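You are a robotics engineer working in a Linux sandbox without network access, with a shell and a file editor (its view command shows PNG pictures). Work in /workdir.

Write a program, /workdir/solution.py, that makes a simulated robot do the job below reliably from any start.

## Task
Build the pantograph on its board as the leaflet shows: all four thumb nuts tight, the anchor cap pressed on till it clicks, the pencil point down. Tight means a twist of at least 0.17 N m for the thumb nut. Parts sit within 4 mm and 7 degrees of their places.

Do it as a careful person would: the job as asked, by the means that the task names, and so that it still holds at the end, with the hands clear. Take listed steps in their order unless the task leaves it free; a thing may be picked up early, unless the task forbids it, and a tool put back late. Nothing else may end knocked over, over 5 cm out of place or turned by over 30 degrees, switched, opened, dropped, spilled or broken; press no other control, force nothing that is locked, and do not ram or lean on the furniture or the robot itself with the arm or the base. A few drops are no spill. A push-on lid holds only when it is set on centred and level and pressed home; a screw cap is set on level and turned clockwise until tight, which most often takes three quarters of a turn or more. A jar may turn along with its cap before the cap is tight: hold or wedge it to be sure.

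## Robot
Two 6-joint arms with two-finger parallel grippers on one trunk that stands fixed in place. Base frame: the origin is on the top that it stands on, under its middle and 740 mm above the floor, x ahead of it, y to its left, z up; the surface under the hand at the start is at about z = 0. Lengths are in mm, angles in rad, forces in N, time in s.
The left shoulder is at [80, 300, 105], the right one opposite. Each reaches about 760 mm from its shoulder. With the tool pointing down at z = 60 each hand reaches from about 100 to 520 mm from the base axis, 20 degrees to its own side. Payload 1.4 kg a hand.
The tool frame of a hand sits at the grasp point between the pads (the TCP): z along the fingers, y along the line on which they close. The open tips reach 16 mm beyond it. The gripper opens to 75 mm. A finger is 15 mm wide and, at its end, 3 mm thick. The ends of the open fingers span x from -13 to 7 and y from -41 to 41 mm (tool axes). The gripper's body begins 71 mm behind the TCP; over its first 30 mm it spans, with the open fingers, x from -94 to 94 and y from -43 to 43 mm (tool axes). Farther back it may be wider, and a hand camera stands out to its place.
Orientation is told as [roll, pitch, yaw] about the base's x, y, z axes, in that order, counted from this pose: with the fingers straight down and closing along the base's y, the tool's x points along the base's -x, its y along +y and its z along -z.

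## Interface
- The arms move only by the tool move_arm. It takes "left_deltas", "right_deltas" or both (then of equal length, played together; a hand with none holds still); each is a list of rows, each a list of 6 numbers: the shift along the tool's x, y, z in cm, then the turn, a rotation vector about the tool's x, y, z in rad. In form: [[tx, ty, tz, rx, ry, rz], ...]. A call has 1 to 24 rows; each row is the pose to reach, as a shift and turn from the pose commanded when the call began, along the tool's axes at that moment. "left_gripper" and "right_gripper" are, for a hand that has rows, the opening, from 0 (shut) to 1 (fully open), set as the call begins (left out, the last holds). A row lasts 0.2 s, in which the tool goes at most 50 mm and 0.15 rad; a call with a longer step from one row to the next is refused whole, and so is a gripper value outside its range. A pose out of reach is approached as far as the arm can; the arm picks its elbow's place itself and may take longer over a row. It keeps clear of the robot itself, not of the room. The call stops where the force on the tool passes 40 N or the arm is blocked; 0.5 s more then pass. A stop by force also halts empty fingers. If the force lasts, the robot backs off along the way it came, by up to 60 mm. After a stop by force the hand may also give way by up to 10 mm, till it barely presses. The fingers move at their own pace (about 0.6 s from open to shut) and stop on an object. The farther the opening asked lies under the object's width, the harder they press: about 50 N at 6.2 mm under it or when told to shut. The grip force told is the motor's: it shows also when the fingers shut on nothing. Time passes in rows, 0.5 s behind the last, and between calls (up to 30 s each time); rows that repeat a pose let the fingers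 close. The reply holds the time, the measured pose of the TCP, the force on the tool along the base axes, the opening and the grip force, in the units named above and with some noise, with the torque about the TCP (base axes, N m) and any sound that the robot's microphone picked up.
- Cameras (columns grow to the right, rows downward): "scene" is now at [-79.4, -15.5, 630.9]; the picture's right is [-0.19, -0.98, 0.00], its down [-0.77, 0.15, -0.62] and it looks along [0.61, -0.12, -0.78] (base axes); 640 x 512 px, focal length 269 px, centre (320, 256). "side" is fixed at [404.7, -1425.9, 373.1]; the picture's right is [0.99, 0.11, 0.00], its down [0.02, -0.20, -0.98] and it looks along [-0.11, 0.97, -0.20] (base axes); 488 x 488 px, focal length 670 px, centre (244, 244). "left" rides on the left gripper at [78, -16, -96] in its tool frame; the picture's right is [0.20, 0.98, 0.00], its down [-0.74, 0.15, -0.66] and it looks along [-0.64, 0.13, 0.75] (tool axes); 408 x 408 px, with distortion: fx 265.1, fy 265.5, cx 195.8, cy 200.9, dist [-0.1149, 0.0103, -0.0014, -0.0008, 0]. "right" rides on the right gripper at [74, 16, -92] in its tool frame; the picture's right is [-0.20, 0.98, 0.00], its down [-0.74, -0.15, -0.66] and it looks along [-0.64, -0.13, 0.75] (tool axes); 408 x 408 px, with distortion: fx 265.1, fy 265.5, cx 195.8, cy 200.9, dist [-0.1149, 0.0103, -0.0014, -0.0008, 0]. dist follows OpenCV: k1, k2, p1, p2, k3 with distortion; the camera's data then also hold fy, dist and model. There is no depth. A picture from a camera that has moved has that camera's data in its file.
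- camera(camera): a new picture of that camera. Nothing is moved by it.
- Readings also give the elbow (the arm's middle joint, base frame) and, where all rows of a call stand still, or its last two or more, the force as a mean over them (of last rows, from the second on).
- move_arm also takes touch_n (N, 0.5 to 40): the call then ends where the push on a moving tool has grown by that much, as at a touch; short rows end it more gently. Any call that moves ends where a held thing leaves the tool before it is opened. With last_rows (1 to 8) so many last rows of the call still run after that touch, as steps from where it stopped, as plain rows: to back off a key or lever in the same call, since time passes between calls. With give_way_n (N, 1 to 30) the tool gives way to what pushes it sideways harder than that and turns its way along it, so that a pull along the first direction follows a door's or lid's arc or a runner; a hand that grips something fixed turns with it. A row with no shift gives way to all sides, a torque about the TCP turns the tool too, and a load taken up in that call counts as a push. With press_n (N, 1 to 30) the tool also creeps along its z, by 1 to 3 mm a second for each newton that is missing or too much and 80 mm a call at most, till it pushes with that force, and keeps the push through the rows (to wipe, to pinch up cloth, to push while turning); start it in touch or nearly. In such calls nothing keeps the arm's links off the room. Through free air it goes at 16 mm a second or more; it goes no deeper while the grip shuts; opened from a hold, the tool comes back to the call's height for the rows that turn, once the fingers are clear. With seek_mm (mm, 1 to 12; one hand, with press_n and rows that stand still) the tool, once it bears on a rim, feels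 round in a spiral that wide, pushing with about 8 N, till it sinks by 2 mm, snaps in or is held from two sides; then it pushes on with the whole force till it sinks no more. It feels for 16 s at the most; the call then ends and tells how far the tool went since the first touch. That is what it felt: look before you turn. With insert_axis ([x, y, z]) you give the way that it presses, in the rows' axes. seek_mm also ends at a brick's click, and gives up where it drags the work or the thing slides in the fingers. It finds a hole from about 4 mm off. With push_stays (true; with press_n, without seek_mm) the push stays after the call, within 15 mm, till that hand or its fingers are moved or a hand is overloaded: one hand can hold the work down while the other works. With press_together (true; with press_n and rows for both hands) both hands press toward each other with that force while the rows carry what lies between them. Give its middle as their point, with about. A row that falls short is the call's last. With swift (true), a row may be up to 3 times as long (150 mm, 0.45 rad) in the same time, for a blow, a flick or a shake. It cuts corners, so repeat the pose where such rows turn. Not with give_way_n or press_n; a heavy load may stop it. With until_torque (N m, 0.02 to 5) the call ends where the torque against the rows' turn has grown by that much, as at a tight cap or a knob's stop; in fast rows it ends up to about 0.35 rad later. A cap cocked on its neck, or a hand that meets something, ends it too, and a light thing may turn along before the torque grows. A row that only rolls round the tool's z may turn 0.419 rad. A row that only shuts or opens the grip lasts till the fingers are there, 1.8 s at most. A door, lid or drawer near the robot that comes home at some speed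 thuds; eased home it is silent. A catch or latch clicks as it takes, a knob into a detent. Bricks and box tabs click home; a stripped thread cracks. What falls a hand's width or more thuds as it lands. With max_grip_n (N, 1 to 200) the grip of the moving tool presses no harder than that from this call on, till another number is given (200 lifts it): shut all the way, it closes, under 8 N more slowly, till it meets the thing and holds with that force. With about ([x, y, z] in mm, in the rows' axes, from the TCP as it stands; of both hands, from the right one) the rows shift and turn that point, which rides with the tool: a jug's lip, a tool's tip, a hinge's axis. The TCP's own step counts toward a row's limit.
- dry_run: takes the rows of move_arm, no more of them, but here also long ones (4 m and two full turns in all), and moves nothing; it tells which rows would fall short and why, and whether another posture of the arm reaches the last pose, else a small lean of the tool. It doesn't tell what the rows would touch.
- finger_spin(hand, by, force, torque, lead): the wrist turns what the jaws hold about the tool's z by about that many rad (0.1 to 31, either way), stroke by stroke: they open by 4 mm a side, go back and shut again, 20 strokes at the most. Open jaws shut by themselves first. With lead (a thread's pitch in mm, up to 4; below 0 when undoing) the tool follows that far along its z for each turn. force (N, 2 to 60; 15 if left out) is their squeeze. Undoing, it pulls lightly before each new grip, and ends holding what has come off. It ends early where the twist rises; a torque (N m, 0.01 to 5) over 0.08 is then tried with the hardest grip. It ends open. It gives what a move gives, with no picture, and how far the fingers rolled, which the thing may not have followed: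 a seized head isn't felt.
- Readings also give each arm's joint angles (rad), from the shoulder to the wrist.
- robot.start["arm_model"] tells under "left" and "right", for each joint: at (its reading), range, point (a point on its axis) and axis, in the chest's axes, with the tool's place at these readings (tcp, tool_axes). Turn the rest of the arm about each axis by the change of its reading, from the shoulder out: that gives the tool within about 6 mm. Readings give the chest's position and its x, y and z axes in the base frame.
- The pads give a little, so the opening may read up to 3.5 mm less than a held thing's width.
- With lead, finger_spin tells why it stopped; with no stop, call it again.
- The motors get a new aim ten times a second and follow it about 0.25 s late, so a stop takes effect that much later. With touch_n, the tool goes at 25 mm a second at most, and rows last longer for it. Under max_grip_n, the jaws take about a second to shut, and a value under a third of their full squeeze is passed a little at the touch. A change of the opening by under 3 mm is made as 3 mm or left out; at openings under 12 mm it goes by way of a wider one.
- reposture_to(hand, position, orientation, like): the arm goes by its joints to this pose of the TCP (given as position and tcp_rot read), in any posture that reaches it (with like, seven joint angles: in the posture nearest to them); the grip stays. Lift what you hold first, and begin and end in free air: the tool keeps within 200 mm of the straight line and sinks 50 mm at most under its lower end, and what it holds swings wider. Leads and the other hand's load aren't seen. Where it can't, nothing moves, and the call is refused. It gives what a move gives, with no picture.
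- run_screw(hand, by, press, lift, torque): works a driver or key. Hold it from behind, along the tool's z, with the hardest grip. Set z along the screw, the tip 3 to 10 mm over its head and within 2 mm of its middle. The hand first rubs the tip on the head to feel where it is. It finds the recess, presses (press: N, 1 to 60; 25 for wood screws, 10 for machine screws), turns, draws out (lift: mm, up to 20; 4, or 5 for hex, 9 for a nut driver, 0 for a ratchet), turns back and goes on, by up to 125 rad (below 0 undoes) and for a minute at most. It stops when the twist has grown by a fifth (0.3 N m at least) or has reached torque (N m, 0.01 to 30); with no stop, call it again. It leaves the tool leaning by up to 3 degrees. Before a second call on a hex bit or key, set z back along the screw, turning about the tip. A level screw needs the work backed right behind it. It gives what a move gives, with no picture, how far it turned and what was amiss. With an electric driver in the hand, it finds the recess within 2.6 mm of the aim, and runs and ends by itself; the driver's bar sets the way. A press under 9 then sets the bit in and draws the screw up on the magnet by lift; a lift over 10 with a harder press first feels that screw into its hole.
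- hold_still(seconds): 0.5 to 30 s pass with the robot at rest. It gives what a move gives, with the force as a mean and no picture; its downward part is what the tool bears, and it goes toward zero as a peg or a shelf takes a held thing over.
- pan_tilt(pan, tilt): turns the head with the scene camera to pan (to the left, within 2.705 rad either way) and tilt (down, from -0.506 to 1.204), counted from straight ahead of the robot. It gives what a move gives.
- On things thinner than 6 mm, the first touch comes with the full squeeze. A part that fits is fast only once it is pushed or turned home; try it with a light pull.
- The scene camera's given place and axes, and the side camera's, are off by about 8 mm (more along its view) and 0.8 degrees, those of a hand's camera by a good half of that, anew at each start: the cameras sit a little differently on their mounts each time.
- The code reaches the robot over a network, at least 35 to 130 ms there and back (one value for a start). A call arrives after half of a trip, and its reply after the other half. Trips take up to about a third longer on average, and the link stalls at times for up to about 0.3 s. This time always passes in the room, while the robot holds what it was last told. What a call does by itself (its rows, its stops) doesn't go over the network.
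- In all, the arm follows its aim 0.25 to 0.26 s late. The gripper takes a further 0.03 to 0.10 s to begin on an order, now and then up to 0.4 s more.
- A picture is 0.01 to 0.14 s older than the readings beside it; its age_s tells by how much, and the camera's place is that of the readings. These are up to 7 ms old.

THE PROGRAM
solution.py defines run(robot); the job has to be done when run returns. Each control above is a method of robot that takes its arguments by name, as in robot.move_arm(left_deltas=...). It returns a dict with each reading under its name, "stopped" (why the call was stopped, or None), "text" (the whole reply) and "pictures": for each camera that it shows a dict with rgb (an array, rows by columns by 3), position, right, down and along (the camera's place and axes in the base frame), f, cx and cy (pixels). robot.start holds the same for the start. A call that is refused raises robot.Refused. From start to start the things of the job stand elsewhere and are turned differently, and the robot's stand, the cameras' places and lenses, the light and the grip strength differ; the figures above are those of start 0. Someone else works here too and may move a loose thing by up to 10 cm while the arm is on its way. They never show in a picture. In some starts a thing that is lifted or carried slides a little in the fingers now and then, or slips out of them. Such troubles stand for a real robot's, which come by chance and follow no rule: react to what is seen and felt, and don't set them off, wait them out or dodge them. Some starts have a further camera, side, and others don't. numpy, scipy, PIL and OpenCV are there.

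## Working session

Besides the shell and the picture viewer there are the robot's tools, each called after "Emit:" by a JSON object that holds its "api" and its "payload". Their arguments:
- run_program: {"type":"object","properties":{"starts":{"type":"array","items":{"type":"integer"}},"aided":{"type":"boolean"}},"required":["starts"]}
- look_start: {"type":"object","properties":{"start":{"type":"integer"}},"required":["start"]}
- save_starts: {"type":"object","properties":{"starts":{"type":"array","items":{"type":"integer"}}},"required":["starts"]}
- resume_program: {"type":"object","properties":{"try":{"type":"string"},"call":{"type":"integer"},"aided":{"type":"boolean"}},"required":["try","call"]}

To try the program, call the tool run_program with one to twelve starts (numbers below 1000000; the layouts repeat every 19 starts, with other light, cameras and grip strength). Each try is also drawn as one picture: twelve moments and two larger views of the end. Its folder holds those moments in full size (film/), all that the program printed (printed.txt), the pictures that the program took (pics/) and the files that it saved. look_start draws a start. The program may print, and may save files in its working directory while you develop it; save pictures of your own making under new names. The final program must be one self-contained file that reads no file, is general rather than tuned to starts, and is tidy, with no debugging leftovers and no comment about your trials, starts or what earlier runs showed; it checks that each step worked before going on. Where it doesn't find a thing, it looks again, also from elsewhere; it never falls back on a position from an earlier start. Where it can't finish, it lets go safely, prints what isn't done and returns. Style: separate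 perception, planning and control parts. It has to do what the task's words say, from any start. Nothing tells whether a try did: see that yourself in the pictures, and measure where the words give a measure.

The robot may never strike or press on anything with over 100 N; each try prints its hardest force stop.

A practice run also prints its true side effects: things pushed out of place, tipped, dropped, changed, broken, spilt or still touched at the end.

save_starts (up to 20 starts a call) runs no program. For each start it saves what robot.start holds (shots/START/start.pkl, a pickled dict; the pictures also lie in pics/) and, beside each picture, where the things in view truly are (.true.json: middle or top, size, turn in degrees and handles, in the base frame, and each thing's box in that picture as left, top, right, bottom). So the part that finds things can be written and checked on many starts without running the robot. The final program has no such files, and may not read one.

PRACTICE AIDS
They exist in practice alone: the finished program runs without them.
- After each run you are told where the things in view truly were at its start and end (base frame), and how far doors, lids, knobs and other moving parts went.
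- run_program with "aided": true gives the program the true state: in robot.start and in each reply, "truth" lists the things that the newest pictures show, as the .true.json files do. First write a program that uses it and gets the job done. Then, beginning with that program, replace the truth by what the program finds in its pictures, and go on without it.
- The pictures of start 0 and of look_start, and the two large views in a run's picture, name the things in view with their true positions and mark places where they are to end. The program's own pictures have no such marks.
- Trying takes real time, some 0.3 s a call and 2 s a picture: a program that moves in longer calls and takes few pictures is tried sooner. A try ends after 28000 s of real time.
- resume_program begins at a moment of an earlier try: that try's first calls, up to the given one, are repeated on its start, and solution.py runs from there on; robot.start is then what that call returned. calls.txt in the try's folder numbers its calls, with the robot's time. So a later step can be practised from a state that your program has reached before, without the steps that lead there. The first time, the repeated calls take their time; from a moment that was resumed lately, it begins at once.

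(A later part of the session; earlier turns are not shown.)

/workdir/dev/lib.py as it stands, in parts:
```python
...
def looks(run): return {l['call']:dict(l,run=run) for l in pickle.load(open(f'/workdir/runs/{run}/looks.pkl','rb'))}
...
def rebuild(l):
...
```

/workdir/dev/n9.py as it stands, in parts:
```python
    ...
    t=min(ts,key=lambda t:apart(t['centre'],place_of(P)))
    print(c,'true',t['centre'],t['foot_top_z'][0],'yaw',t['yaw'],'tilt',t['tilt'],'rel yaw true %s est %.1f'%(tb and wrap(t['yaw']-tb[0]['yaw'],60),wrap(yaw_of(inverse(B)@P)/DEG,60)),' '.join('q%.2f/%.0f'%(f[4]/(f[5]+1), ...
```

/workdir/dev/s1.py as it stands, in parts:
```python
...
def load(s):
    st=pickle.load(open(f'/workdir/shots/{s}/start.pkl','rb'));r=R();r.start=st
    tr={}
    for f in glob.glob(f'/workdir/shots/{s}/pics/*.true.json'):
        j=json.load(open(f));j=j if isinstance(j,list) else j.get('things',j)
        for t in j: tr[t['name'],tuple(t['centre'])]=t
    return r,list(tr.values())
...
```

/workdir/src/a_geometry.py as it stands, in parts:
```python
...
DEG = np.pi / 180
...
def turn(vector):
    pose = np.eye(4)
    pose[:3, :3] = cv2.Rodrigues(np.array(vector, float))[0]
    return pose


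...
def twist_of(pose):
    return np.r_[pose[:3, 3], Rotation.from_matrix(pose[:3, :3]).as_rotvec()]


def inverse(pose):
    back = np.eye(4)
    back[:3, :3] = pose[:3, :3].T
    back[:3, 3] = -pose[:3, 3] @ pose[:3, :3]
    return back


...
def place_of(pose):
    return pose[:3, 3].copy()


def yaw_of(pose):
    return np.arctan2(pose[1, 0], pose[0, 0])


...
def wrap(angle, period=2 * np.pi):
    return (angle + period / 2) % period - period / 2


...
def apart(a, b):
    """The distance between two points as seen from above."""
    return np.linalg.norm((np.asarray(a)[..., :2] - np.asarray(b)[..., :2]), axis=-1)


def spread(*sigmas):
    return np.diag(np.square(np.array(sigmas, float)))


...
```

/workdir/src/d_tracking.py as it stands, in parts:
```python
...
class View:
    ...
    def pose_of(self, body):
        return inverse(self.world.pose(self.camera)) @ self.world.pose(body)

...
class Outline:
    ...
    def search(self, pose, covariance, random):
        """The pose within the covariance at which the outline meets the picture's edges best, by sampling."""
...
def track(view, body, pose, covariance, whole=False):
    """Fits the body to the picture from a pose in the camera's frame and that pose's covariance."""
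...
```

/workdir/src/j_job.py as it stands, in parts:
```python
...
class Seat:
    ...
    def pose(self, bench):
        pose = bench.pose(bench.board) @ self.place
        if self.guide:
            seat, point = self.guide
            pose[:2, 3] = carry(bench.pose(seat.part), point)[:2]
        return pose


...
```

```bash
cd /workdir; cat dev/hooks.py; cat dev/ed.py dev/lib.py dev/insp.py dev/p6.py; cat exp/f3.py; ls runs | tail -20
```

```text
# ---------------------------------------------------------------- development hooks
import pickle, sys, time, os
np.set_printoptions(precision=2, suppress=True, linewidth=200)
DEV = dict(t=0.0, n=0, fits=[], calls=0, moves=[], draw=True, t0=time.process_time())
def say(*a):
    with open('log.txt', 'a') as f: print('%6.1f c%d' % (DEV['t'], DEV['calls']), *a, file=f)
def tell(*a):
    say(*a); print('%.0f' % DEV['t'], *a, flush=True)
class Counting:
    def __init__(s, robot): s.r = robot; s.start = robot.start; s.Refused = robot.Refused
    def __getattr__(s, name):
        f = getattr(s.r, name)
        def call(**k):
            o = f(**k); DEV['calls'] += 1
            if 't' in o: DEV['t'] = o['t']
            if 'truth' in o: DEV['truth'] = o['truth']
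            DEV['last'] = o
            return o
        return call
def log_move(hand, before, chunk):
    DEV['moves'].append((DEV['t'], hand.name, before[0], before[1], np.array(chunk), hand.joints.copy(), np.r_[hand.reply[hand.name + '_contact_force'], hand.reply[hand.name + '_torque']]))
    if hand.reply['stopped']: say('STOPPED', hand.reply['text'][-300:])
def log_fit(view, body, pose, cov, fit):
    DEV['fits'].append((body, pose, cov, fit))
def overlay(view, items, scale=2):
    im = (255 * (((view.image - 10) / 255).clip(0, 1)) ** .8).astype(np.uint8)[..., ::-1]
    im = cv2.resize(im, None, fx=scale, fy=scale, interpolation=cv2.INTER_CUBIC)
    for body, pose in items:
        o = Outline(view, body, pose)
        if len(o.points) < 1: continue
        seen, found, off, n = o.measure(pose, 2); px = o.trace(pose)[0]
        for p, s, f, d in zip(px, seen, found, off):
            if s: cv2.circle(im, tuple((((p + .5) * scale - .5) * 8).round().astype(int).tolist()), 6, (0, 255, 0) if f and abs(d) < .9 else (0, 0, 255), -1, shift=3)
    return im[::-1, ::-1].copy() if im.shape[0] == im.shape[1] else im
def log_look(bench, hand):
    DEV['n'] += 1
    txt = []; view = bench.view
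    W = bench.world; ix = W.bodies.index
    DEV.setdefault('looks', []).append(dict(call=DEV['calls'], info=view.info, cam=ix(view.camera), hand=hand and hand.name, tool=hand and hand.tool, held=hand and hand.held and ix(hand.held),
        bodies=[(b.name, W.pose(b) if b.known else None, ix(b.parent) if isinstance(b.parent, Body) else None) for b in W.bodies],
        fits=[(ix(b), p, c, f.pose, f.support, f.expected) for b, p, c, f in DEV['fits']], truth=DEV.get('truth')))
    for body, pose, cov, fit in DEV['fits']:
        if fit.expected > 8:
            d = twist_of(inverse(pose) @ fit.pose)
            txt.append('%s%s %.0f q%.2f d%.1f/%.0f' % ('' if fit.good else '!', body.name.replace('pantograph ', '').replace(' ', '_'), fit.expected, fit.quality, np.linalg.norm(d[:3]), 1000 * np.linalg.norm(d[3:])))
    shown = list(dict.fromkeys([f[0] for f in DEV['fits'] if f[0].known] + ([] if hand else [p for p in bench.parts if p.known])))
    DEV['fits'] = []
    say('  look %d %s:' % (DEV['calls'], hand.name[0] if hand else 's'), '; '.join(txt))
    if DEV['draw']:
        cv2.imwrite('o%04d.jpg' % DEV['calls'], overlay(view, [(b, view.pose_of(b)) for b in shown]), [cv2.IMWRITE_JPEG_QUALITY, 85])
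def log_guesses(bench, guesses):
    say('  guesses', len(guesses), guesses and guesses[0].part.kind.is_bar and guesses[0].ends, ' | '.join('%.2f %s%.0f z%.0f %s' % (g.score, 'S' if g.steady else 'u', tilt_of(g.pose) / DEG, carry(g.pose, g.part.kind.skin)[:, 2].min(), g.dev) for g in guesses[:4]).replace('np.float64', ''))
TRUE_NAME = {'black pivot': 'pivot', 'pencil': 'thick pencil'}
def truth_of(bench, part, truth=None):
    """the nearest true thing of this kind, and its offset from the estimate (relative to the nearest board seen)"""
    tr = truth or DEV.get('truth', []); c = [t for t in tr if t['name'] == TRUE_NAME.get(part.name, part.name)]
    if not c or not part.known: return None
    sk = carry(bench.pose(part), part.kind.skin); mid = (sk.min(0) + sk.max(0)) / 2
    bs = [(b, t) for b in bench.boards for t in tr if t['name'] == b.name]
    if bs:
        b, t = min(bs, key=lambda bt: apart(place_of(bt[0].pose), mid))
        mid = carry(shift(*t['centre'][:2], 0) @ turn(Z * t['yaw'] * DEG) @ inverse(b.pose), mid)
    t = min(c, key=lambda t: apart(t['centre'], mid))
    return 'true-est %s low %.1f/%.1f tilt %s/%.0f' % ((np.array(t['centre'][:2]) - mid[:2]).round(1), t['foot_top_z'][0], sk[:, 2].min(), t['tilt'], tilt_of(bench.pose(part)) / DEG)
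def true_offsets(name, site):
    tr = DEV.get('truth', []); b = [t for t in tr if t['name'] == 'pantograph board']
    if not b: return None
    B = shift(*b[0]['centre'][:2], 0) @ turn(Z * b[0]['yaw'] * DEG); p = carry(B, [*SITES[site], 0])
    c = [t for t in tr if t['name'] == TRUE_NAME.get(name, name)]
    if not c: return None
    t = min(c, key=lambda t: np.linalg.norm(np.array(t['centre'][:2]) - p[:2]))
    return 'true off %s z %s tilt %s yaw %s board %s %s' % ((np.array(t['centre'][:2]) - p[:2]).round(1), t['foot_top_z'], t['tilt'], t['yaw'] - b[0]['yaw'], b[0]['centre'][:2], b[0]['yaw'])
class _P(pickle.Pickler):
    def persistent_id(s, o):
        if isinstance(o, Counting): return ('robot',)
        if isinstance(o, type) and globals().get(o.__name__) is o and o.__module__ == __name__: return ('class', o.__name__)
class _U(pickle.Unpickler):
    def persistent_load(s, p): return s.robot if p[0] == 'robot' else globals()[p[1]]
def checkpoint(state):
    with open('state%d.pkl' % DEV['calls'], 'wb') as f: _P(f).dump((state, DEV['calls'], DEV['t']))
    pickle.dump(DEV['moves'], open('moves.pkl', 'wb')); pickle.dump(DEV.get('looks'), open('looks.pkl', 'wb'))
    say('CHECKPOINT', DEV['calls'], 'cpu %.0f' % (time.process_time() - DEV['t0']))
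def restore(robot, path):
    u = _U(open(path, 'rb')); u.robot = robot; state, DEV['calls'], DEV['t'] = u.load()
    bench = state if isinstance(state, Bench) else state.bench
    for p in bench.parts: p.solids = KINDS[p.name].solids
    bench.board.solids, bench.rack.solids, bench.tray.solids = board_solids(), rack_solids(), tray_solids()
    for h in bench.hands:
        h.palm.solids = palm_solids()
        for f, s in zip(h.fingers, (1, -1)): f.solids = finger_solids(s)
    return state
def probe(bench, hand, nut):
    if not os.path.exists('/workdir/tmp/probe'): return
    path = hand.arc(hand.tool, bench.middle(nut), -4 * DEG, 0.035); aims = hand.leading(path); q = hand.joints[5]; hand.send(aims + aims[-1:] * 2)
    tell('PROBE Tz', hand.reply[hand.name + '_torque'][2], 'lag %.0f turned %.1f' % ((hand.aim - hand.joints)[5] * 1e3, (hand.joints[5] - q) / DEG))
def sub(p,*pairs):
    p='/workdir/'+p;s=open(p).read()
    for a,b in pairs:
        assert s.count(a)==1,(p,a,s.count(a));s=s.replace(a,b)
    open(p,'w').write(s)
def cut(p,start,end,new):
    p='/workdir/'+p;s=open(p).read();assert s.count(start)==1,(start,s.count(start));a=s.index(start);b=s.index(end,a+1) if end else len(s)
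    open(p,'w').write(s[:a]+new+s[b:])
import glob,pickle,sys,time
for f in sorted(glob.glob('/workdir/src/[a-y]_*.py')): exec(compile(open(f).read(),f,'exec'))
np.set_printoptions(precision=2,suppress=True,linewidth=200)
def cam_pose(c):
    T=shift(*c['position']);R=np.array([c['right'],c['down'],c['along']]).T;u,_,vt=np.linalg.svd(R);T[:3,:3]=u@vt;return T
def draw(view,items,scale=2,rot=True,gamma=.8):
    im=(255*(((view.image-10)/255).clip(0,1))**gamma).astype(np.uint8)[...,::-1]
    im=cv2.resize(im,None,fx=scale,fy=scale,interpolation=cv2.INTER_CUBIC)
    for body,pose in items:
        o=Outline(view,body,pose)
        if len(o.points)<1: continue
        seen,found,off,n=o.measure(pose,2);px=o.trace(pose)[0]
        for p,s,f,d in zip(px,seen,found,off):
            if s: cv2.circle(im,tuple((((p+.5)*scale-.5)*8).round().astype(int).tolist()),8,(0,255,0) if f and abs(d)<.9 else (0,0,255),-1,shift=3)
    return im[::-1,::-1].copy() if rot and im.shape[0]==im.shape[1] else im
def grid(ims,cols,out='/workdir/tmp/s.png'):
    H=max(i.shape[0] for i in ims);W=max(i.shape[1] for i in ims);rows=(len(ims)+cols-1)//cols
    S=np.zeros((rows*H,cols*W,3),np.uint8)
    for k,i in enumerate(ims): S[k//cols*H:k//cols*H+i.shape[0],k%cols*W:k%cols*W+i.shape[1]]=i
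    cv2.imwrite(out,S)
def label(im,t): cv2.putText(im,t,(3,13),0,.45,(0,0,255),1);return im
class ShapeStats:
    """per-solid shift and stretch (mm at the solid's rim) that the pictures ask for; the pose per picture is free within cov"""
    def __init__(s): s.d={}
    def add(s,view,body,pose,cov,reach=3,key=None,skip_resting=True):
        o=Outline(view,body,pose)
        if len(o.points)<6: return
        seen,found,off,n=o.measure(pose,reach);M=np.einsum('ni,nij->nj',n,o.motion(pose));ns=len(body.solids)
        A=np.zeros((len(off),ns*6))
        for i,so in enumerate(o.dev[0]):
            k=body.solids.index(so);half=np.maximum(np.ptp(so.vertices,axis=0)/2,1e-3)
            A[i,6*k:6*k+3]=M[i,:3];A[i,6*k+3:6*k+6]=M[i,:3]*(o.points[i]-so.middle)/half
            if so.flat: A[i,6*k+2]=A[i,6*k+5]=0
        ok=found&~(o.dev[1]&skip_resting)
        s.d.setdefault(key or body.name,(body,[]))[1].append((A[ok],M[ok],off[ok],cov))
    def report(s):
        for name,(body,L) in s.d.items():
            x=np.zeros(L[0][0].shape[1]);ps=[np.zeros(6) for _ in L]
            for sc in(2,1,.7,.5,.5):
                H=np.eye(len(x))*4;g=np.zeros(len(x));rs=[];st=[]
                for (A,M,off,cov),p in zip(L,ps):
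                    r=off-A@x-M@p;w=1/(1+(r/sc)**2)/.5**2;rs.append(r)
                    Hi=np.linalg.inv(M.T@(M*w[:,None])+np.linalg.inv(cov+np.eye(6)*1e-10));Bm=A.T@(M*w[:,None])
                    H+=A.T@(A*w[:,None])-Bm@Hi@Bm.T;g+=A.T@(w*off)-Bm@Hi@(M.T@(w*off));st.append((Hi,w))
                x=np.linalg.solve(H,g);ps=[Hi@(M.T@(w*(off-A@x))) for (A,M,off,cov),(Hi,w) in zip(L,st)]
            AA=np.vstack([l[0] for l in L]);r=np.concatenate(rs);print(name,len(L),'pictures')
            for k,so in enumerate(body.solids):
                m=np.abs(AA[:,6*k:6*k+3]).sum(1)>0
                if m.sum()>10: print('  ',k,MATERIALS[so.material],so.middle.round(1),'n',m.sum(),'shift',x[6*k:6*k+3],'grow',x[6*k+3:6*k+6],'mad %.2f'%np.median(np.abs(r[m])))
exec(compile(open('/workdir/dev/hooks.py').read(),'hooks','exec'))
import json
def load_state(path): return _load(path)
def _load(path):
    u=_U(open(path,'rb'));u.robot=None;return u.load()[0]
def load_pic(run,call,cam):
    f=glob.glob(f'/workdir/runs/{run}/pics/*{call:03d}_{cam}.png')[0];p=json.load(open(f[:-4]+'.json'));p['rgb']=cv2.imread(f)[...,::-1].copy();return p
_PICS={}
def looks(run): return {l['call']:dict(l,run=run) for l in pickle.load(open(f'/workdir/runs/{run}/looks.pkl','rb'))}
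def picture_of(l):
    if l['run'] not in _PICS:
        _PICS[l['run']]={}
        for f in sorted(glob.glob(f"/workdir/runs/{l['run']}/pics/*.json")):
            j=json.load(open(f))
            if 'position' in j: _PICS[l['run']][tuple(j['position']),j.get('age_s'),tuple(j['along'])]=f[:-5]+'.png'
    i=l['info'];return dict(i,rgb=cv2.imread(_PICS[l['run']][tuple(np.array(i['position']).tolist()),i.get('age_s'),tuple(np.array(i['along']).tolist())])[...,::-1].copy())
def solids_for(name,k,state):
    if name=='finger': state['f']=-state.get('f',-1);return finger_solids(state['f'])
    if name in KINDS: return KINDS[name].solids
    f={'palm':palm_solids,'pantograph board':board_solids,'bar board':rack_solids,'pivot board':tray_solids,'stand':stand_solids,'leaflet':leaflet_solids}.get(name)
    return f() if f else []
_SOL={}
def rebuild(l):
    W=World();st={}
    for k,(n,p,par) in enumerate(l['bodies']):
        if (n,k) not in _SOL: _SOL[n,k]=solids_for(n,k,st)
        W.add(n,_SOL[n,k],None,p)
    for b,(n,p,par) in zip(W.bodies,l['bodies']):
        if par is not None and p is not None: b.parent=W.bodies[par];b.pose=inverse(l['bodies'][par][1])@p
    return W,View(W,W.bodies[l['cam']],picture_of(l))
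exec(open('lib.py').read())
import re
def inspections(run,names):
    """(name, [look calls], truth text) of each finished inspection in a run's log"""
    out=[];calls=[]
    for line in open(f'/workdir/runs/{run}/log.txt'):
        m=re.match(r'\s*[\d.]+ c(\d+)\s+(\w+)',line)
        if not m: continue
        if m[2]=='guesses': calls.append(int(m[1]))
        if m[2]=='ADOPTED':
            n=[n for n in names if n in line]
            if n: out.append((n[0],calls[-2:],line.strip()))
            calls=[]
    return out
class Replay(Bench):
    def __init__(s,l):
        s.world,s.view=rebuild(l);B=s.world.bodies
        s.world.covariance=np.zeros((6*len(B),)*2)
        g=lambda n:[b for b in B if b.name==n][0]
        s.board,s.rack,s.tray,s.leaflet,s.stand=map(g,('pantograph board','bar board','pivot board','leaflet','stand'));s.boards=[s.board,s.rack,s.tray]
        s.parts=[b for b in B if b.name in KINDS];s.seated=[p for p in s.parts if p.parent is s.board and p.known];s.hands=[]
    def show(s,l,but=None):
        W,v=rebuild(l)
        for a,b in zip(s.world.bodies,W.bodies):
            if a is not but: a.pose=b.pose;a.parent=s.world.bodies[W.bodies.index(b.parent)] if b.parent else None
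        s.view=View(s.world,s.world.bodies[l['cam']],picture_of(l))
def replay(run,name,calls,L):
    b=Replay(L[calls[0]]);cs=sorted(L);nxt=[L[c] for c in cs if c>calls[1]]
    if not nxt: return None
    ks=[k for k,p in enumerate(b.world.bodies) if p.name==name and L[calls[0]]['bodies'][k][1] is None and L[calls[1]]['bodies'][k][1] is not None]
    if not ks: return None
    part=b.world.bodies[ks[0]];place=place_of(L[calls[1]]['bodies'][ks[0]][1]);sg=b.sight(part,place)
    if sg is None: return None
    G=b.weed(b.guesses(part,sg),12);views=[b.view,[g.pose for g in G]];b.show(L[calls[1]],part);G=b.weed(G,12)
    return b,part,G
_T=Terrain
def Terrain(world,spared=()): return _T(world,list(spared)+[b for b in world.bodies if b.name in('finger','palm')])
exec(open('insp.py').read())
def rough(view,pose):
    eye=place_of(inverse(pose));up=eye[2]>9;cos=abs(unit(eye-Z*9)[2])
    pts=np.vstack([ring(r,NUT_HEIGHT if up else NUT_COLLAR-1.5,24) for r in (5,6,7,8,9)])
    px=view.project(carry(pose,pts)).astype(np.float32)
    t=cv2.remap(cv2.GaussianBlur(view.tones,(0,0),.8),px[None],None,cv2.INTER_LINEAR)[0]
    A=np.c_[pts[:,:2],np.ones(len(pts)),np.hypot(*pts[:,:2].T)];r=t-A@np.linalg.lstsq(A,t,rcond=None)[0]
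    return 'flat' if up else 'coll','%.2f'%cos,(r.std(0)*100).round(1)
for run in sys.argv[1:]:
    run=run.replace('_','_start');L=looks(run)
    for name,calls,txt in inspections(run,['thumb nut']):
        r=replay(run,name,calls,L)
        if not r or not r[2]: continue
        b,part,G=r;out=[]
        alt=[g for g in G if (g.pose[:3,2]@G[0].pose[:3,2])<0][:1]
        for g in G[:1]+alt:
            o=[]
            for c in calls: b.show(L[c],part);o.append('%s %s %s'%rough(b.view,b.view.pose_of(g.near)@g.pose))
            out.append('%.2f t%.0f: '%(g.score,tilt_of(g.pose)/DEG)+', '.join(o))
        print(run[-2:],calls[1],txt.split('tilt')[1],' || '.join(out),flush=True)
def run(robot):
    robot = Counting(robot)
    bench = Bench(robot)
    for hand in bench.hands:
        hand.glide(shift(0, 0, max(150 - hand.tool[2, 3], 0)) @ hand.tool, STEADY)
    for hand in bench.hands: park(hand)
    out = []
    for hand in bench.hands:
        s = SIDE[hand.name]
        q0 = np.array([-1.0 * s, 0.3, 0.0, -0.3, 0, 0])
        hand.follow(hand.pace([q0], FAST)); hand.parked = False
        back = inverse(forward(hand.name, hand.aim)[0])
        for r in (150, 190, 230, 270, 310, 350, 390, 430):
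            for z in (20, 90):
                for q6 in (-1.9, -1.0, 0, 1.0, 1.9):
                    for lean in (0, 0.5) if z == 20 and q6 == 0 else (0,):
                        poses = [shift(*arm_base(hand.name)[:2], 0) @ turn(Z * -a * s) @ shift(r, 0, z) @ turn(-Y * lean) @ turn(Z * q6) @ DOWN for a in np.arange(1.1, 1.9, 0.035)]
                        qs = joints_for(hand.name, np.array(poses))
                        if joint_margin(qs).min() < 0.01: continue
                        rows = [(twist_of(back @ p) * [0.1, 0.1, 0.1, 1, 1, 1]).tolist() for p in poses]
                        try: text = robot.dry_run(**{hand.name + '_deltas': rows})['text']
                        except robot.Refused as e: text = 'REFUSED ' + str(e)
                        out.append((hand.name, r, z, q6, lean, qs, text))
        hand.follow(hand.pace([PARKED * [s, 1, 1, 1, 1, 1]], FAST))
    pickle.dump(out, open('dry.pkl', 'wb'))
    print(len(out), out[20][-1][:600])
027_start33
027_start34
027_start35
027_start37
028_start0
028_start17
028_start3
028_start5
029_start0
030_start12
030_start17
030_start3
030_start5
031_start5
032_start0
032_start1
032_start12
032_start17
032_start3
032_start5
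```

View /workdir/tmp/s.png

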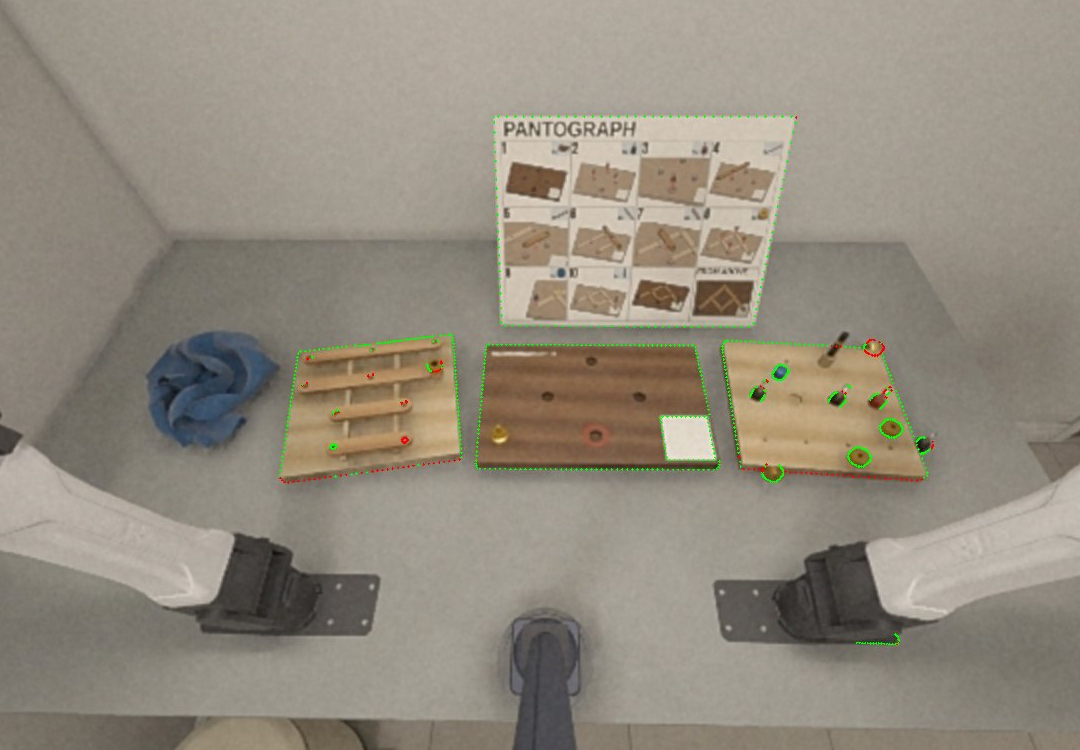

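```bash
cd /workdir/dev; cat > r1.py <<'E'
import re,sys,glob,numpy as np,json
for run in ['032_start0','032_start3','032_start5','032_start12','032_start17','032_start1']:
    rows=[]
    for line in open(f'/workdir/runs/{run}/log.txt'):
        if 'look' in line:
            m=re.search(r'[:;] !?board (\d+) q([\d.]+)',line)
            if m: rows.append((float(line.split()[0]),int(m[1]),float(m[2])))
    r=np.array(rows);big=r[r[:,1]>30]
    print(run,len(r),'exp pct',np.percentile(r[:,1],[1,10,50]),'q pct',np.percentile(big[:,2],[0,1,5,50]),'low:',[(int(t),int(e),q) for t,e,q in r if q<.55][:12])
E
python r1.py; python - <<'E'
import json,glob,numpy as np
for s in range(19):
    f=glob.glob(f'/workdir/shots/{s}/pics/*scene.true.json')
    if not f: continue
    T=json.load(open(f[0]));T=T if isinstance(T,list) else T.get('things',T)
    b=[t for t in T if t['name']=='pantograph board'][0];l=[t for t in T if 'leaflet' in t['name']]
    a=np.radians(b['yaw']);R=np.array([[np.cos(a),np.sin(a)],[-np.sin(a),np.cos(a)]])
    known={'pantograph board','bar board','pivot board','pivot','tracer pivot','thumb nut','anchor cap','thick pencil','short bar','socket bar','plain long bar'}
    print(s,[(R@(np.array(t['centre'][:2])-b['centre'][:2])).round() for t in l],[(t['name'],t['centre'],t['size']) for t in T if t['name'] not in known and 'leaflet' not in t['name']])
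E
```

```text
032_start0 256 exp pct [16.55 37.5  69.5 ] q pct [0.56   0.8032 0.872  0.98  ] low: []
032_start3 241 exp pct [13.4 40.  60. ] q pct [0.64   0.7545 0.93   0.98  ] low: []
032_start5 282 exp pct [14.81 34.1  71.  ] q pct [0.79   0.8156 0.85   0.96  ] low: [(411, 14, np.float64(0.54))]
032_start12 167 exp pct [16.28 32.6  58.  ] q pct [0.25   0.8154 0.91   0.98  ] low: [(82, 118, np.float64(0.25))]
032_start17 180 exp pct [ 9.79 33.   72.  ] q pct [0.24   0.584  0.7225 0.94  ] low: [(780, 33, np.float64(0.48)), (782, 29, np.float64(0.33)), (787, 29, np.float64(0.29)), (792, 36, np.float64(0.24))]
032_start1 302 exp pct [15.  34.  80.5] q pct [0.   0.01 0.02 0.95] low: [(221, 9, np.float64(0.3)), (234, 9, np.float64(0.52)), (1902, 92, np.float64(0.03)), (1922, 57, np.float64(0.07)), (1929, 106, np.float64(0.06)), (1934, 134, np.float64(0.03)), (1942, 118, np.float64(0.03)), (1945, 95, np.float64(0.04)), (1959, 67, np.float64(0.04)), (1968, 91, np.float64(0.04)), (1988, 60, np.float64(0.02)), (1998, 90, np.float64(0.04))]
0 [] []
1 [] []
2 [] []
3 [array([ 11., 266.])] []
4 [] []
5 [] []
6 [] []
7 [] []
8 [] []
9 [] []
10 [] []
11 [] []
12 [] []
13 [] []
14 [] []
15 [] []
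16 [] []
17 [] []
18 [] []
```

```bash
cd /workdir/dev; ls ../shots | tr '\n' ' '; ls ../shots/3 ../shots/3/pics; ./lg 032_12 76 90 'xxxx' 260; ./lg 032_17 772 800 'xxxx' 200 | head -40
```

```text
0 1 10 11 12 13 14 15 16 17 18 2 3 4 5 6 7 8 9 ../shots/3:
pics
start.pkl

../shots/3/pics:
000_left.json
000_left.png
000_left.true.json
000_right.json
000_right.png
000_right.true.json
000_scene.json
000_scene.png
000_scene.true.json
000_side.json
000_side.png
000_side.true.json
 82.9 c37 MOVED pantograph board [ 3.68 15.11 4.98 2.86 18.44 -1.31]
 82.9 c37 MOVED bar board [ 9.31 7.02 -0.22 -0.85 -0.67 4.48]
 82.9 c37 look 37 r: !board 118 q0.25 d4.4/10; !board 118 q0.25 d4.4/10; board 119 q0.99 d18.4/11; board 119 q0.99 d0.1/3; bar_board 15 q0.56 d2.7/5; bar_board 15 q0.56 d2.7/5; bar_board 21 q0.91 d13.0/9; bar_board 14 q0.79 d0.3/1; black_pivot 26 q0.81 d0.4/6
 82.9 c37 grip check [-0.27 -0.24 0.23 -3.37 1.72 -3.76] true-est [-0.4 -0. ] low 53.0/50.2 tilt 0/1
 85.7 c39 look 39 r: board 96 q0.99 d0.5/1; bar_board 14 q0.89 d0.3/0
 85.7 c39 line up [ 3.32 -3.9 -0.7 4.6 -4.18 -7.85]
 87.1 c40 line up [-1.26 1.25 -0.49 7.96 -1.71 5.15]
 88.3 c41 line up [-0.47 0.84 -0.5 5.58 -4.54 5.38]
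 89.5 c43 look 43 r: board 101 q0.99 d0.8/1; bar_board 10 q0.89 d0.3/0
 89.5 c43 line up [-0.35 0.26 -0.72 1.47 -7.53 5.1 ]
 777.4 c504 look 504 r: !thumb_nut 42 q0.54 d2.6/207; board 44 q0.64 d3.0/6; !board 107 q0.40 d2.9/6; !board 86 q0.31 d6.4/3; thumb_nut 49 q0.78 d2.3/110
 780.1 c506 look 506 r: !board 33 q0.48 d1.6/3; !board 110 q0.31 d1.2/2; !board 103 q0.37 d5.0/42; thumb_nut 51 q0.69 d0.7/2; thumb_nut 51 q0.69 d0.7/2; thumb_nut 50 q0.71 d1.1/3
 782.9 c508 look 508 r: !board 29 q0.33 d2.1/5; !board 87 q0.22 d1.5/3; !board 78 q0.29 d10.3/16; thumb_nut 51 q0.69 d0.5/4; thumb_nut 51 q0.69 d0.5/4; thumb_nut 51 q0.67 d0.8/8
 787.9 c513 look 513 r: !board 29 q0.29 d1.6/4; !board 92 q0.26 d1.4/3; !board 78 q0.30 d7.9/3; thumb_nut 52 q0.68 d0.7/3
 787.9 c513 before grip true-est [1. 3.3] low -5.0/0.5 tilt 87/90
 790.4 c515 gripped 22.4 50.0
 790.4 c515 in hand [ -0.34 -1.05 0.77 -14.47 1.28 -4.32]
 792.7 c517 look 517 r: !board 36 q0.24 d0.9/2; !board 112 q0.30 d1.2/2; !board 115 q0.34 d4.3/5; thumb_nut 29 q0.70 d0.5/30
 792.7 c517 grip check [ 0.13 0.2 -0.35 16.6 -5. 11.53] true-est [1.6 2.1] low 12.0/17.3 tilt 86/89
```

```bash
cd /workdir/dev; cat > r2.py <<'E'
exec(open('lib.py').read())
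for run in sys.argv[1:]:
    run=run.replace('_','_start');L=looks(run);last={}
    for c in sorted(L):
        for t in L[c]['truth'] or []:
            if 'board' in t['name']:
                v=np.r_[t['centre'][:2],t['yaw']]
                if t['name'] not in last or np.abs(v-last[t['name']]).max()>2.5:
                    est=[p for n,p,_ in L[c]['bodies'] if n==t['name']][0]
                    print(run,c,t['name'],v,'est',None if est is None else np.r_[est[:2,3],yaw_of(est)/DEG].round(1));last[t['name']]=v
E
python r2.py 032_12 032_17 032_0 032_3 032_5; grep -h MOVED ../runs/032_start{0,3,5,12,17}/log.txt | grep board | cut -c1-150; python - <<'E'
import json
T=json.load(open('/workdir/shots/12/pics/000_scene.true.json'));print(type(T));print([ (t['name']) for t in T])
E
```

```text
032_start12 9 pantograph board [346. -67. -90.] est [327.5 -76.7 -90.4]
032_start12 11 bar board [344. 256. -80.] est [332.  248.8 -81.4]
032_start12 17 pivot board [ 345. -390.  -94.] est [ 332.8 -400.8  -94.1]
032_start17 8 pantograph board [384. -16. -90.] est [385.2 -23.9 -90.4]
032_start17 14 bar board [350. 314. -73.] est [355.6 310.2 -73.9]
032_start17 20 pivot board [ 361. -321.  -90.] est [ 362.2 -328.8  -90.6]
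032_start0 8 pantograph board [283. -66. -91.] est [277.3 -69.8 -90.8]
032_start0 11 bar board [327. 272. -93.] est [328.5 271.5 -93.1]
032_start0 16 pivot board [ 308. -388.  -92.] est [ 302.7 -395.9  -92.9]
032_start3 9 pantograph board [280. 183. -87.] est [288.  177.  -87.9]
032_start3 9 bar board [285. 535. -87.] est [297.  530.1 -87.4]
032_start3 22 pivot board [ 291. -152.  -96.] est [ 290.6 -155.   -96.4]
032_start5 8 pantograph board [376. 142. -91.] est [371.6 136.9 -91.3]
032_start5 8 bar board [336. 478. -92.] est [332.6 472.9 -91.8]
032_start5 21 pivot board [ 375. -185.  -90.] est [ 374.9 -189.7  -90.4]
  82.9 c37 MOVED pantograph board [ 3.68 15.11  4.98  2.86 18.44 -1.31]
  82.9 c37 MOVED bar board [ 9.31  7.02 -0.22 -0.85 -0.67  4.48]
 557.5 c344 MOVED pivot board [ 1.79  6.54 -0.03 -0.01 -0.32  3.44]
<class 'dict'>Traceback (most recent call last):
  File "<stdin>", line 2, in <module>
TypeError: string indices must be integers, not 'str'
```

```bash
cd /workdir/dev; grep CHECKPOINT ../runs/032_start0/log.txt | tail -2; grep CHECKPOINT ../runs/032_start3/log.txt | tail -1; grep -c look ../runs/032_start0/log.txt; grep -E "DONE|SETBACK" ../runs/032_start3/log.txt | cut -c1-120; python - <<'E'
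import json,glob,numpy as np
for s in range(19):
    T=json.load(open(f'/workdir/shots/{s}/pics/000_scene.true.json'))
    if s==0: print(T.keys())
    T=T['things'] if 'things' in T else list(T.values())[0]
    b=[t for t in T if t['name']=='pantograph board'][0];l=[t for t in T if 'leaflet' in t['name']]
    a=np.radians(b['yaw']);R=np.array([[np.cos(a),np.sin(a)],[-np.sin(a),np.cos(a)]])
    known={'pantograph board','bar board','pivot board','pivot','tracer pivot','thumb nut','anchor cap','thick pencil','short bar','socket bar','plain long bar'}
    print(s,[(R@(np.array(t['centre'][:2])-b['centre'][:2])).round() for t in l],[(t['name'],t['centre'],t['size']) for t in T if t['name'] not in known and 'leaflet' not in t['name']])
E
```

```text
2318.8 c1263 CHECKPOINT 1263 cpu 153
2324.7 c1264 CHECKPOINT 1264 cpu 154
2420.8 c1306 CHECKPOINT 1306 cpu 177
346
 130.7 c62 DONE the pivot in the left pocket 0
 184.3 c101 DONE the pivot in the top pocket 0
 249.2 c140 DONE the pivot in the right pocket 0
 294.8 c172 DONE the pivot in the tracer pocket 0
 360.7 c213 DONE the plain long bar from the anchor to the top place 0
 411.1 c253 DONE the short bar from the tracer to the right place 0
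 453.2 c286 DONE the socket bar from the top to the pencil place 0
 499.2 c319 DONE the short bar from the left to the tracer place 0
 868.9 c505 DONE the thumb nut on the left pivot 0
1270.3 c713 DONE the thumb nut on the top pivot 0
1611.1 c898 DONE the thumb nut on the right pivot 0
1628.2 c905 SETBACK the thumb nut on the tracer pivot no way to take the thumb nut to its place
1645.6 c913 SETBACK the thumb nut on the tracer pivot no way to take the thumb nut to its place
1664.6 c921 SETBACK the thumb nut on the tracer pivot no way to take the thumb nut to its place
1727.1 c949 SETBACK the thumb nut on the tracer pivot the grip has missed
2195.4 c1173 DONE the thumb nut on the tracer pivot 4
2345.9 c1256 DONE the anchor cap 0
2411.8 c1303 DONE the pencil in its socket 0
dict_keys(['time_s', 'things'])
0 [] []
1 [] []
2 [] []
3 [array([ 11., 266.])] []
4 [] []
5 [] []
6 [] []
7 [] []
8 [] []
9 [] []
10 [] []
11 [] []
12 [] []
13 [] []
14 [] []
15 [] []
16 [] []
17 [] []
18 [] []
```

```bash
cd /workdir/dev; grep -E "SETBACK|WIGGLED" ../runs/032_start*/log.txt | sed 's/..\/runs\/032_start//; s/\/log.txt//' | cut -c1-170
```

```text
0: 952.1 c541 SETBACK the thumb nut on the top pivot the thumb nut is no longer where it was
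0:1838.0 c993 SETBACK the thumb nut on the tracer pivot the thumb nut is no longer where it was
1: 105.7 c51 WIGGLED [ 0.02  0.33  4.66 -7.08 -6.74 -6.36] true-est [-0.5 -0.4] low 18.0/15.7 tilt 1/1
1: 121.5 c64 WIGGLED [-0.39  0.3   4.4  -7.75 -7.67  0.23] true-est [-0.5 -0.8] low 18.0/15.4 tilt 1/1
1: 138.8 c80 WIGGLED [-0.77  0.45  4.25 -2.5  -4.43 -2.61] true-est [-0.5 -1.2] low 18.0/15.3 tilt 1/0
1: 151.8 c90 WIGGLED [-0.89  0.23  4.08 -9.51 -6.6   0.89] true-est [-0.4 -1.3] low 18.0/15.1 tilt 1/1
1: 154.6 c91 SETBACK the pivot in the left pocket the black pivot does not go in
1: 780.1 c446 SETBACK the thumb nut on the left pivot the thumb nut is not in its place
1:1934.3 c1041 SETBACK the thumb nut on the right pivot a thumb nut is not tight
1:2037.8 c1096 SETBACK the thumb nut on the right pivot the grip has missed
1:2354.7 c1282 SETBACK the thumb nut on the tracer pivot a thumb nut is not tight
1:2383.7 c1306 SETBACK the thumb nut on the tracer pivot a thumb nut is not tight
1:2414.2 c1331 SETBACK the thumb nut on the tracer pivot a thumb nut is not tight
1:2449.8 c1359 SETBACK the thumb nut on the tracer pivot a thumb nut is not tight
1:2481.1 c1383 SETBACK the thumb nut on the tracer pivot a thumb nut is not tight
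1:2497.9 c1395 SETBACK the thumb nut on the tracer pivot the grip has missed
12:  95.4 c47 WIGGLED [  1.11   0.18   1.29 -10.19   4.21  -5.72] true-est [-1.1  0.2] low 15.0/12.3 tilt 0/1
12: 150.9 c89 WIGGLED [  1.26   0.62   2.49 -14.86   3.96   2.45] true-est [0.1 1.3] low 15.0/13.5 tilt 1/1
12:1365.1 c807 SETBACK the thumb nut on the right pivot no way to take the thumb nut to its place
12:1384.2 c815 SETBACK the thumb nut on the right pivot no way to take the thumb nut to its place
12:1399.3 c821 SETBACK the thumb nut on the right pivot no way to take the thumb nut to its place
12:1412.0 c827 SETBACK the thumb nut on the right pivot no way to take the thumb nut to its place
12:1431.9 c835 SETBACK the thumb nut on the right pivot no way to take the thumb nut to its place
12:1451.9 c843 SETBACK the thumb nut on the right pivot no way to take the thumb nut to its place
17:  98.5 c56 WIGGLED [ 1.14  0.23  0.49 -2.19 -9.61 -3.87] true-est [-0.3  0.9] low 14.0/11.5 tilt 0/1
17: 423.6 c275 SETBACK the socket bar from the top to the pencil place the left arm was stopped: stopped in row 5 (left hand): the held thing left the tool; the commanded
17: 735.1 c484 SETBACK the thumb nut on the left pivot the thumb nut could not be lined up
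17: 885.3 c558 SETBACK the thumb nut on the left pivot the grip has missed
17:1001.7 c637 SETBACK the thumb nut on the left pivot the thumb nut is not in its place
17:1059.7 c669 SETBACK the thumb nut on the left pivot the grip has missed
17:1176.9 c752 SETBACK the thumb nut on the left pivot the thumb nut is not in its place
17:1189.1 c758 SETBACK the thumb nut on the left pivot no way to take the thumb nut to its place
3:1628.2 c905 SETBACK the thumb nut on the tracer pivot no way to take the thumb nut to its place
3:1645.6 c913 SETBACK the thumb nut on the tracer pivot no way to take the thumb nut to its place
3:1664.6 c921 SETBACK the thumb nut on the tracer pivot no way to take the thumb nut to its place
3:1727.1 c949 SETBACK the thumb nut on the tracer pivot the grip has missed
5: 237.5 c126 WIGGLED [  1.06   1.01   1.97  21.71 -12.98  -0.17] true-est [-0.6 -0.9] low 15.0/12.9 tilt 1/1
5:2507.7 c1390 SETBACK the pencil in its socket the pencil could not be lined up
```

```bash
cd /workdir/dev; ./lg 032_1 55 104 'line up' 230 | head -30; cat > r3.py <<'E'
exec(open('lib.py').read())
# held pivots: refit with a wide yaw
for run in sys.argv[1:]:
    run=run.replace('_','_start');L=looks(run);out=[]
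    for c in sorted(L):
        l=L[c]
        if l['held'] and 'pivot' in l['bodies'][l['held']][0] and any(f[0]==l['held'] for f in l['fits']):
            W,v=rebuild(l);p=W.bodies[l['held']];pose=v.pose_of(p);r=[]
            for y in (0,20,-20):
                f=track(v,p,pose@turn(Z*y*DEG),spread(.4,.4,.4,.01,.01,.1));r.append('%.2f/%.0f'%(f.quality,twist_of(inverse(pose)@f.pose)[5]/DEG))
            f=track(v,p,pose,spread(.4,.4,.4,.01,.01,.3))
            tr=[t for t in l['truth'] if 'pivot' in t['name'] and 'board' not in t['name']];t=min(tr,key=lambda t:apart(t['centre'],place_of(W.pose(p)))) if tr else None
            print(run[-2:],c,*r,'wide %.2f/%.0f'%(f.quality,twist_of(inverse(pose)@f.pose)[5]/DEG),'true-est yaw %.0f'%(wrap(t['yaw']*DEG-yaw_of(W.pose(p)),np.pi/3)/DEG) if t else '')
E
python r3.py 032_1 032_12 032_5
```

```text
 67.9 c25 look 25 r: finger 78 q0.87 d0.1/1; finger 74 q0.91 d0.0/1; pivot_board 31 q0.83 d1.5/5
 67.9 c25 guesses 12 False 0.82 S0 z-1 [((0.92), 0.79), ((0.55), 0.52)] | 0.81 S0 z-1 [((0.91), 0.79), ((0.55), 0.52)] | 0.81 S0 z-1 [((0.91), 0.8), ((0.55), 0.52)] | 0.77 S90 z0 [((0.85), 0.92), ((0.54), 0.52)]
 67.9 c25 ADOPTED black pivot true-est [1.7 0.1] low 0.0/0.0 tilt 0/0
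 67.9 c25 PLAN black pivot cost 3.5 take 1.1 direct 3.5 right final grip [ 2.16 1.25 37. ] lean 10 q [ 0.04 0.57 -0.08 -0.46 0.21 -1.37] [ 0.91 0.87 -0.64 -0.3 0.21 -1.85]
 74.1 c28 look 28 r: black_pivot 28 q0.56 d1.4/366; finger 61 q0.98 d0.1/3; finger 70 q0.64 d0.1/1; pivot_board 20 q0.73 d0.0/1; !black_pivot 36 q0.43 d0.7/81; !black_pivot 36 q0.43 d0.7/81; !black_pivot 29 q0.26 d7.9/21
 76.6 c30 look 30 r: finger 61 q0.98 d0.1/2; !finger 73 q0.46 d0.1/1; pivot_board 15 q0.81 d0.6/1; !black_pivot 35 q0.38 d0.9/63; !black_pivot 35 q0.38 d0.9/63; !black_pivot 23 q0.12 d7.1/33
 80.5 c33 look 33 r: !black_pivot 16 q0.21 d1.7/28; !black_pivot 17 q0.22 d1.9/26; !black_pivot 19 q0.09 d5.8/23
 83.2 c36 look 36 r: !black_pivot 14 q0.16 d1.8/8
 83.2 c36 before grip true-est [ 1.6 -0. ] low 0.0/0.0 tilt 0/0
 85.7 c38 gripped 4.7 56.0
 85.7 c38 in hand [ 0.22 0.17 -0.74 3.94 -14.93 -4.91]
 87.7 c40 look 40 r: pivot_board 14 q0.91 d0.5/2; !black_pivot 22 q0.43 d0.7/83; !black_pivot 22 q0.43 d0.7/83; !black_pivot 31 q0.38 d3.1/146
 87.7 c40 grip check [ 0.03 0.02 -0.11 0.09 -0.2 -0.18] true-est [0.2 0.1] low 16.0/15.8 tilt 1/1
 95.5 c43 look 43 r: board 168 q0.96 d2.4/2; black_pivot 26 q0.56 d1.1/98; !black_pivot 26 q0.55 d1.0/104; black_pivot 24 q0.56 d2.8/102
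 95.5 c43 grip check [ 0.35 -0.05 -0.35 -10.01 -12.06 -92.62] true-est [-0.6 -0.3] low 55.0/52.8 tilt 1/1
 98.2 c45 look 45 r: board 157 q0.98 d0.5/2
 99.6 c47 look 47 r: board 157 q0.96 d0.4/1
 101.6 c49 look 49 r: board 152 q0.99 d0.7/2
 101.6 c49 sunk [-0.08 0.24 4.77 -7.48 -5.36 -4.56] true-est [-0.4 -0.5] low 18.0/15.8 tilt 1/1
t1 40 0.71/-13 0.78/39 0.73/-18 wide 0.75/-18 true-est yaw -19
t1 43 0.79/-11 0.71/36 0.80/-13 wide 0.79/-12 true-est yaw -14
t1 53 0.66/-5 0.62/35 0.73/-13 wide 0.69/-7 true-est yaw -12
t1 66 0.65/2 0.45/26 0.67/-15 wide 0.62/-9 true-est yaw -11
t1 82 0.63/-3 0.69/35 0.62/-19 wide 0.63/-3 true-est yaw -11
t1 96 0.97/-8 0.56/20 0.97/-10 wide 0.97/-9 true-est yaw -10
t1 125 0.94/0 0.68/16 0.97/-3 wide 0.94/0 true-est yaw -0
t1 128 0.96/-1 0.97/1 0.97/-3 wide 0.96/-1 true-est yaw -0
t1 164 0.96/1 0.96/-0 0.96/-0 wide 0.96/1 true-est yaw -4
t1 167 0.97/-1 0.89/3 0.96/-2 wide 0.97/-1 true-est yaw -3
t1 200 0.90/2 0.87/5 0.90/-4 wide 0.90/3 true-est yaw 2
t1 203 0.97/2 0.97/5 0.86/-6 wide 0.97/2 true-est yaw 1
t1 231 0.97/-1 0.93/1 0.71/-19 wide 0.97/-1 true-est yaw 2
t1 234 0.88/-0 0.93/1 0.78/-24 wide 0.88/-1 true-est yaw 2
12 34 0.96/-1 0.97/0 0.71/-19 wide 0.96/-1 true-est yaw 2
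12 37 0.79/-1 0.79/1 0.82/-16 wide 0.79/-1 true-est yaw 2
12 67 0.96/-1 0.95/1 0.92/-4 wide 0.96/-1 true-est yaw -2
12 70 0.97/-1 0.97/0 0.96/-3 wide 0.97/-1 true-est yaw -1
12 109 0.96/-1 0.97/0 0.96/-2 wide 0.96/-1 true-est yaw -1
12 112 0.97/-1 0.97/0 0.96/-2 wide 0.97/-1 true-est yaw -1
12 140 0.78/0 0.83/5 0.86/-2 wide 0.86/2 true-est yaw 0
12 143 0.96/-0 0.74/14 0.92/-3 wide 0.96/-0 true-est yaw 1
t5 39 0.70/-1 0.70/1 0.70/-3 wide 0.70/-1 true-est yaw 1
t5 42 0.97/1 0.97/3 0.97/-0 wide 0.97/1 true-est yaw 1
t5 67 0.93/-1 0.90/1 0.90/-3 wide 0.93/-1 true-est yaw 2
t5 70 0.97/0 0.97/2 0.93/-3 wide 0.97/0 true-est yaw 2
t5 105 0.89/0 0.72/13 0.82/-2 wide 0.89/0 true-est yaw 1
t5 108 0.77/0 0.80/5 0.52/-19 wide 0.77/0 true-est yaw 1
t5 153 0.54/0 0.50/16 0.36/-18 wide 0.57/-0 true-est yaw 1
t5 159 0.76/0 0.74/5 0.77/-3 wide 0.76/1 true-est yaw 1
t5 199 0.91/-1 0.89/-0 0.93/-2 wide 0.91/-2 true-est yaw 2
t5 202 0.90/-1 0.87/2 0.94/-2 wide 0.90/-1 true-est yaw 1
```

```bash
cd /workdir/dev; cat o.py | head -20; python o.py 500 032_1 25 28 40 43 53 96
```

```text
# o.py RUN call call ... [RUN call ...] : overlays side by side
import cv2,numpy as np,sys,glob
ims=[];size=int(sys.argv[1]) if sys.argv[1].isdigit() and '_' not in sys.argv[1] else 600
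for a in sys.argv[1+sys.argv[1].isdigit():]:
    if '_' in a: run=a if 'start' in a else a.replace('_','_start');continue
    im=cv2.imread(f'/workdir/runs/{run}/o{int(a):04d}.jpg');im=cv2.resize(im,(size,size),interpolation=cv2.INTER_AREA);cv2.putText(im,run+' '+a,(3,15),0,.5,(0,0,255),1);ims.append(im)
c=min(len(ims),1800//size)
while len(ims)%c: ims.append(ims[0]*0)
cv2.imwrite('/workdir/tmp/s.png',np.vstack([np.hstack(ims[k:k+c]) for k in range(0,len(ims),c)]))
```

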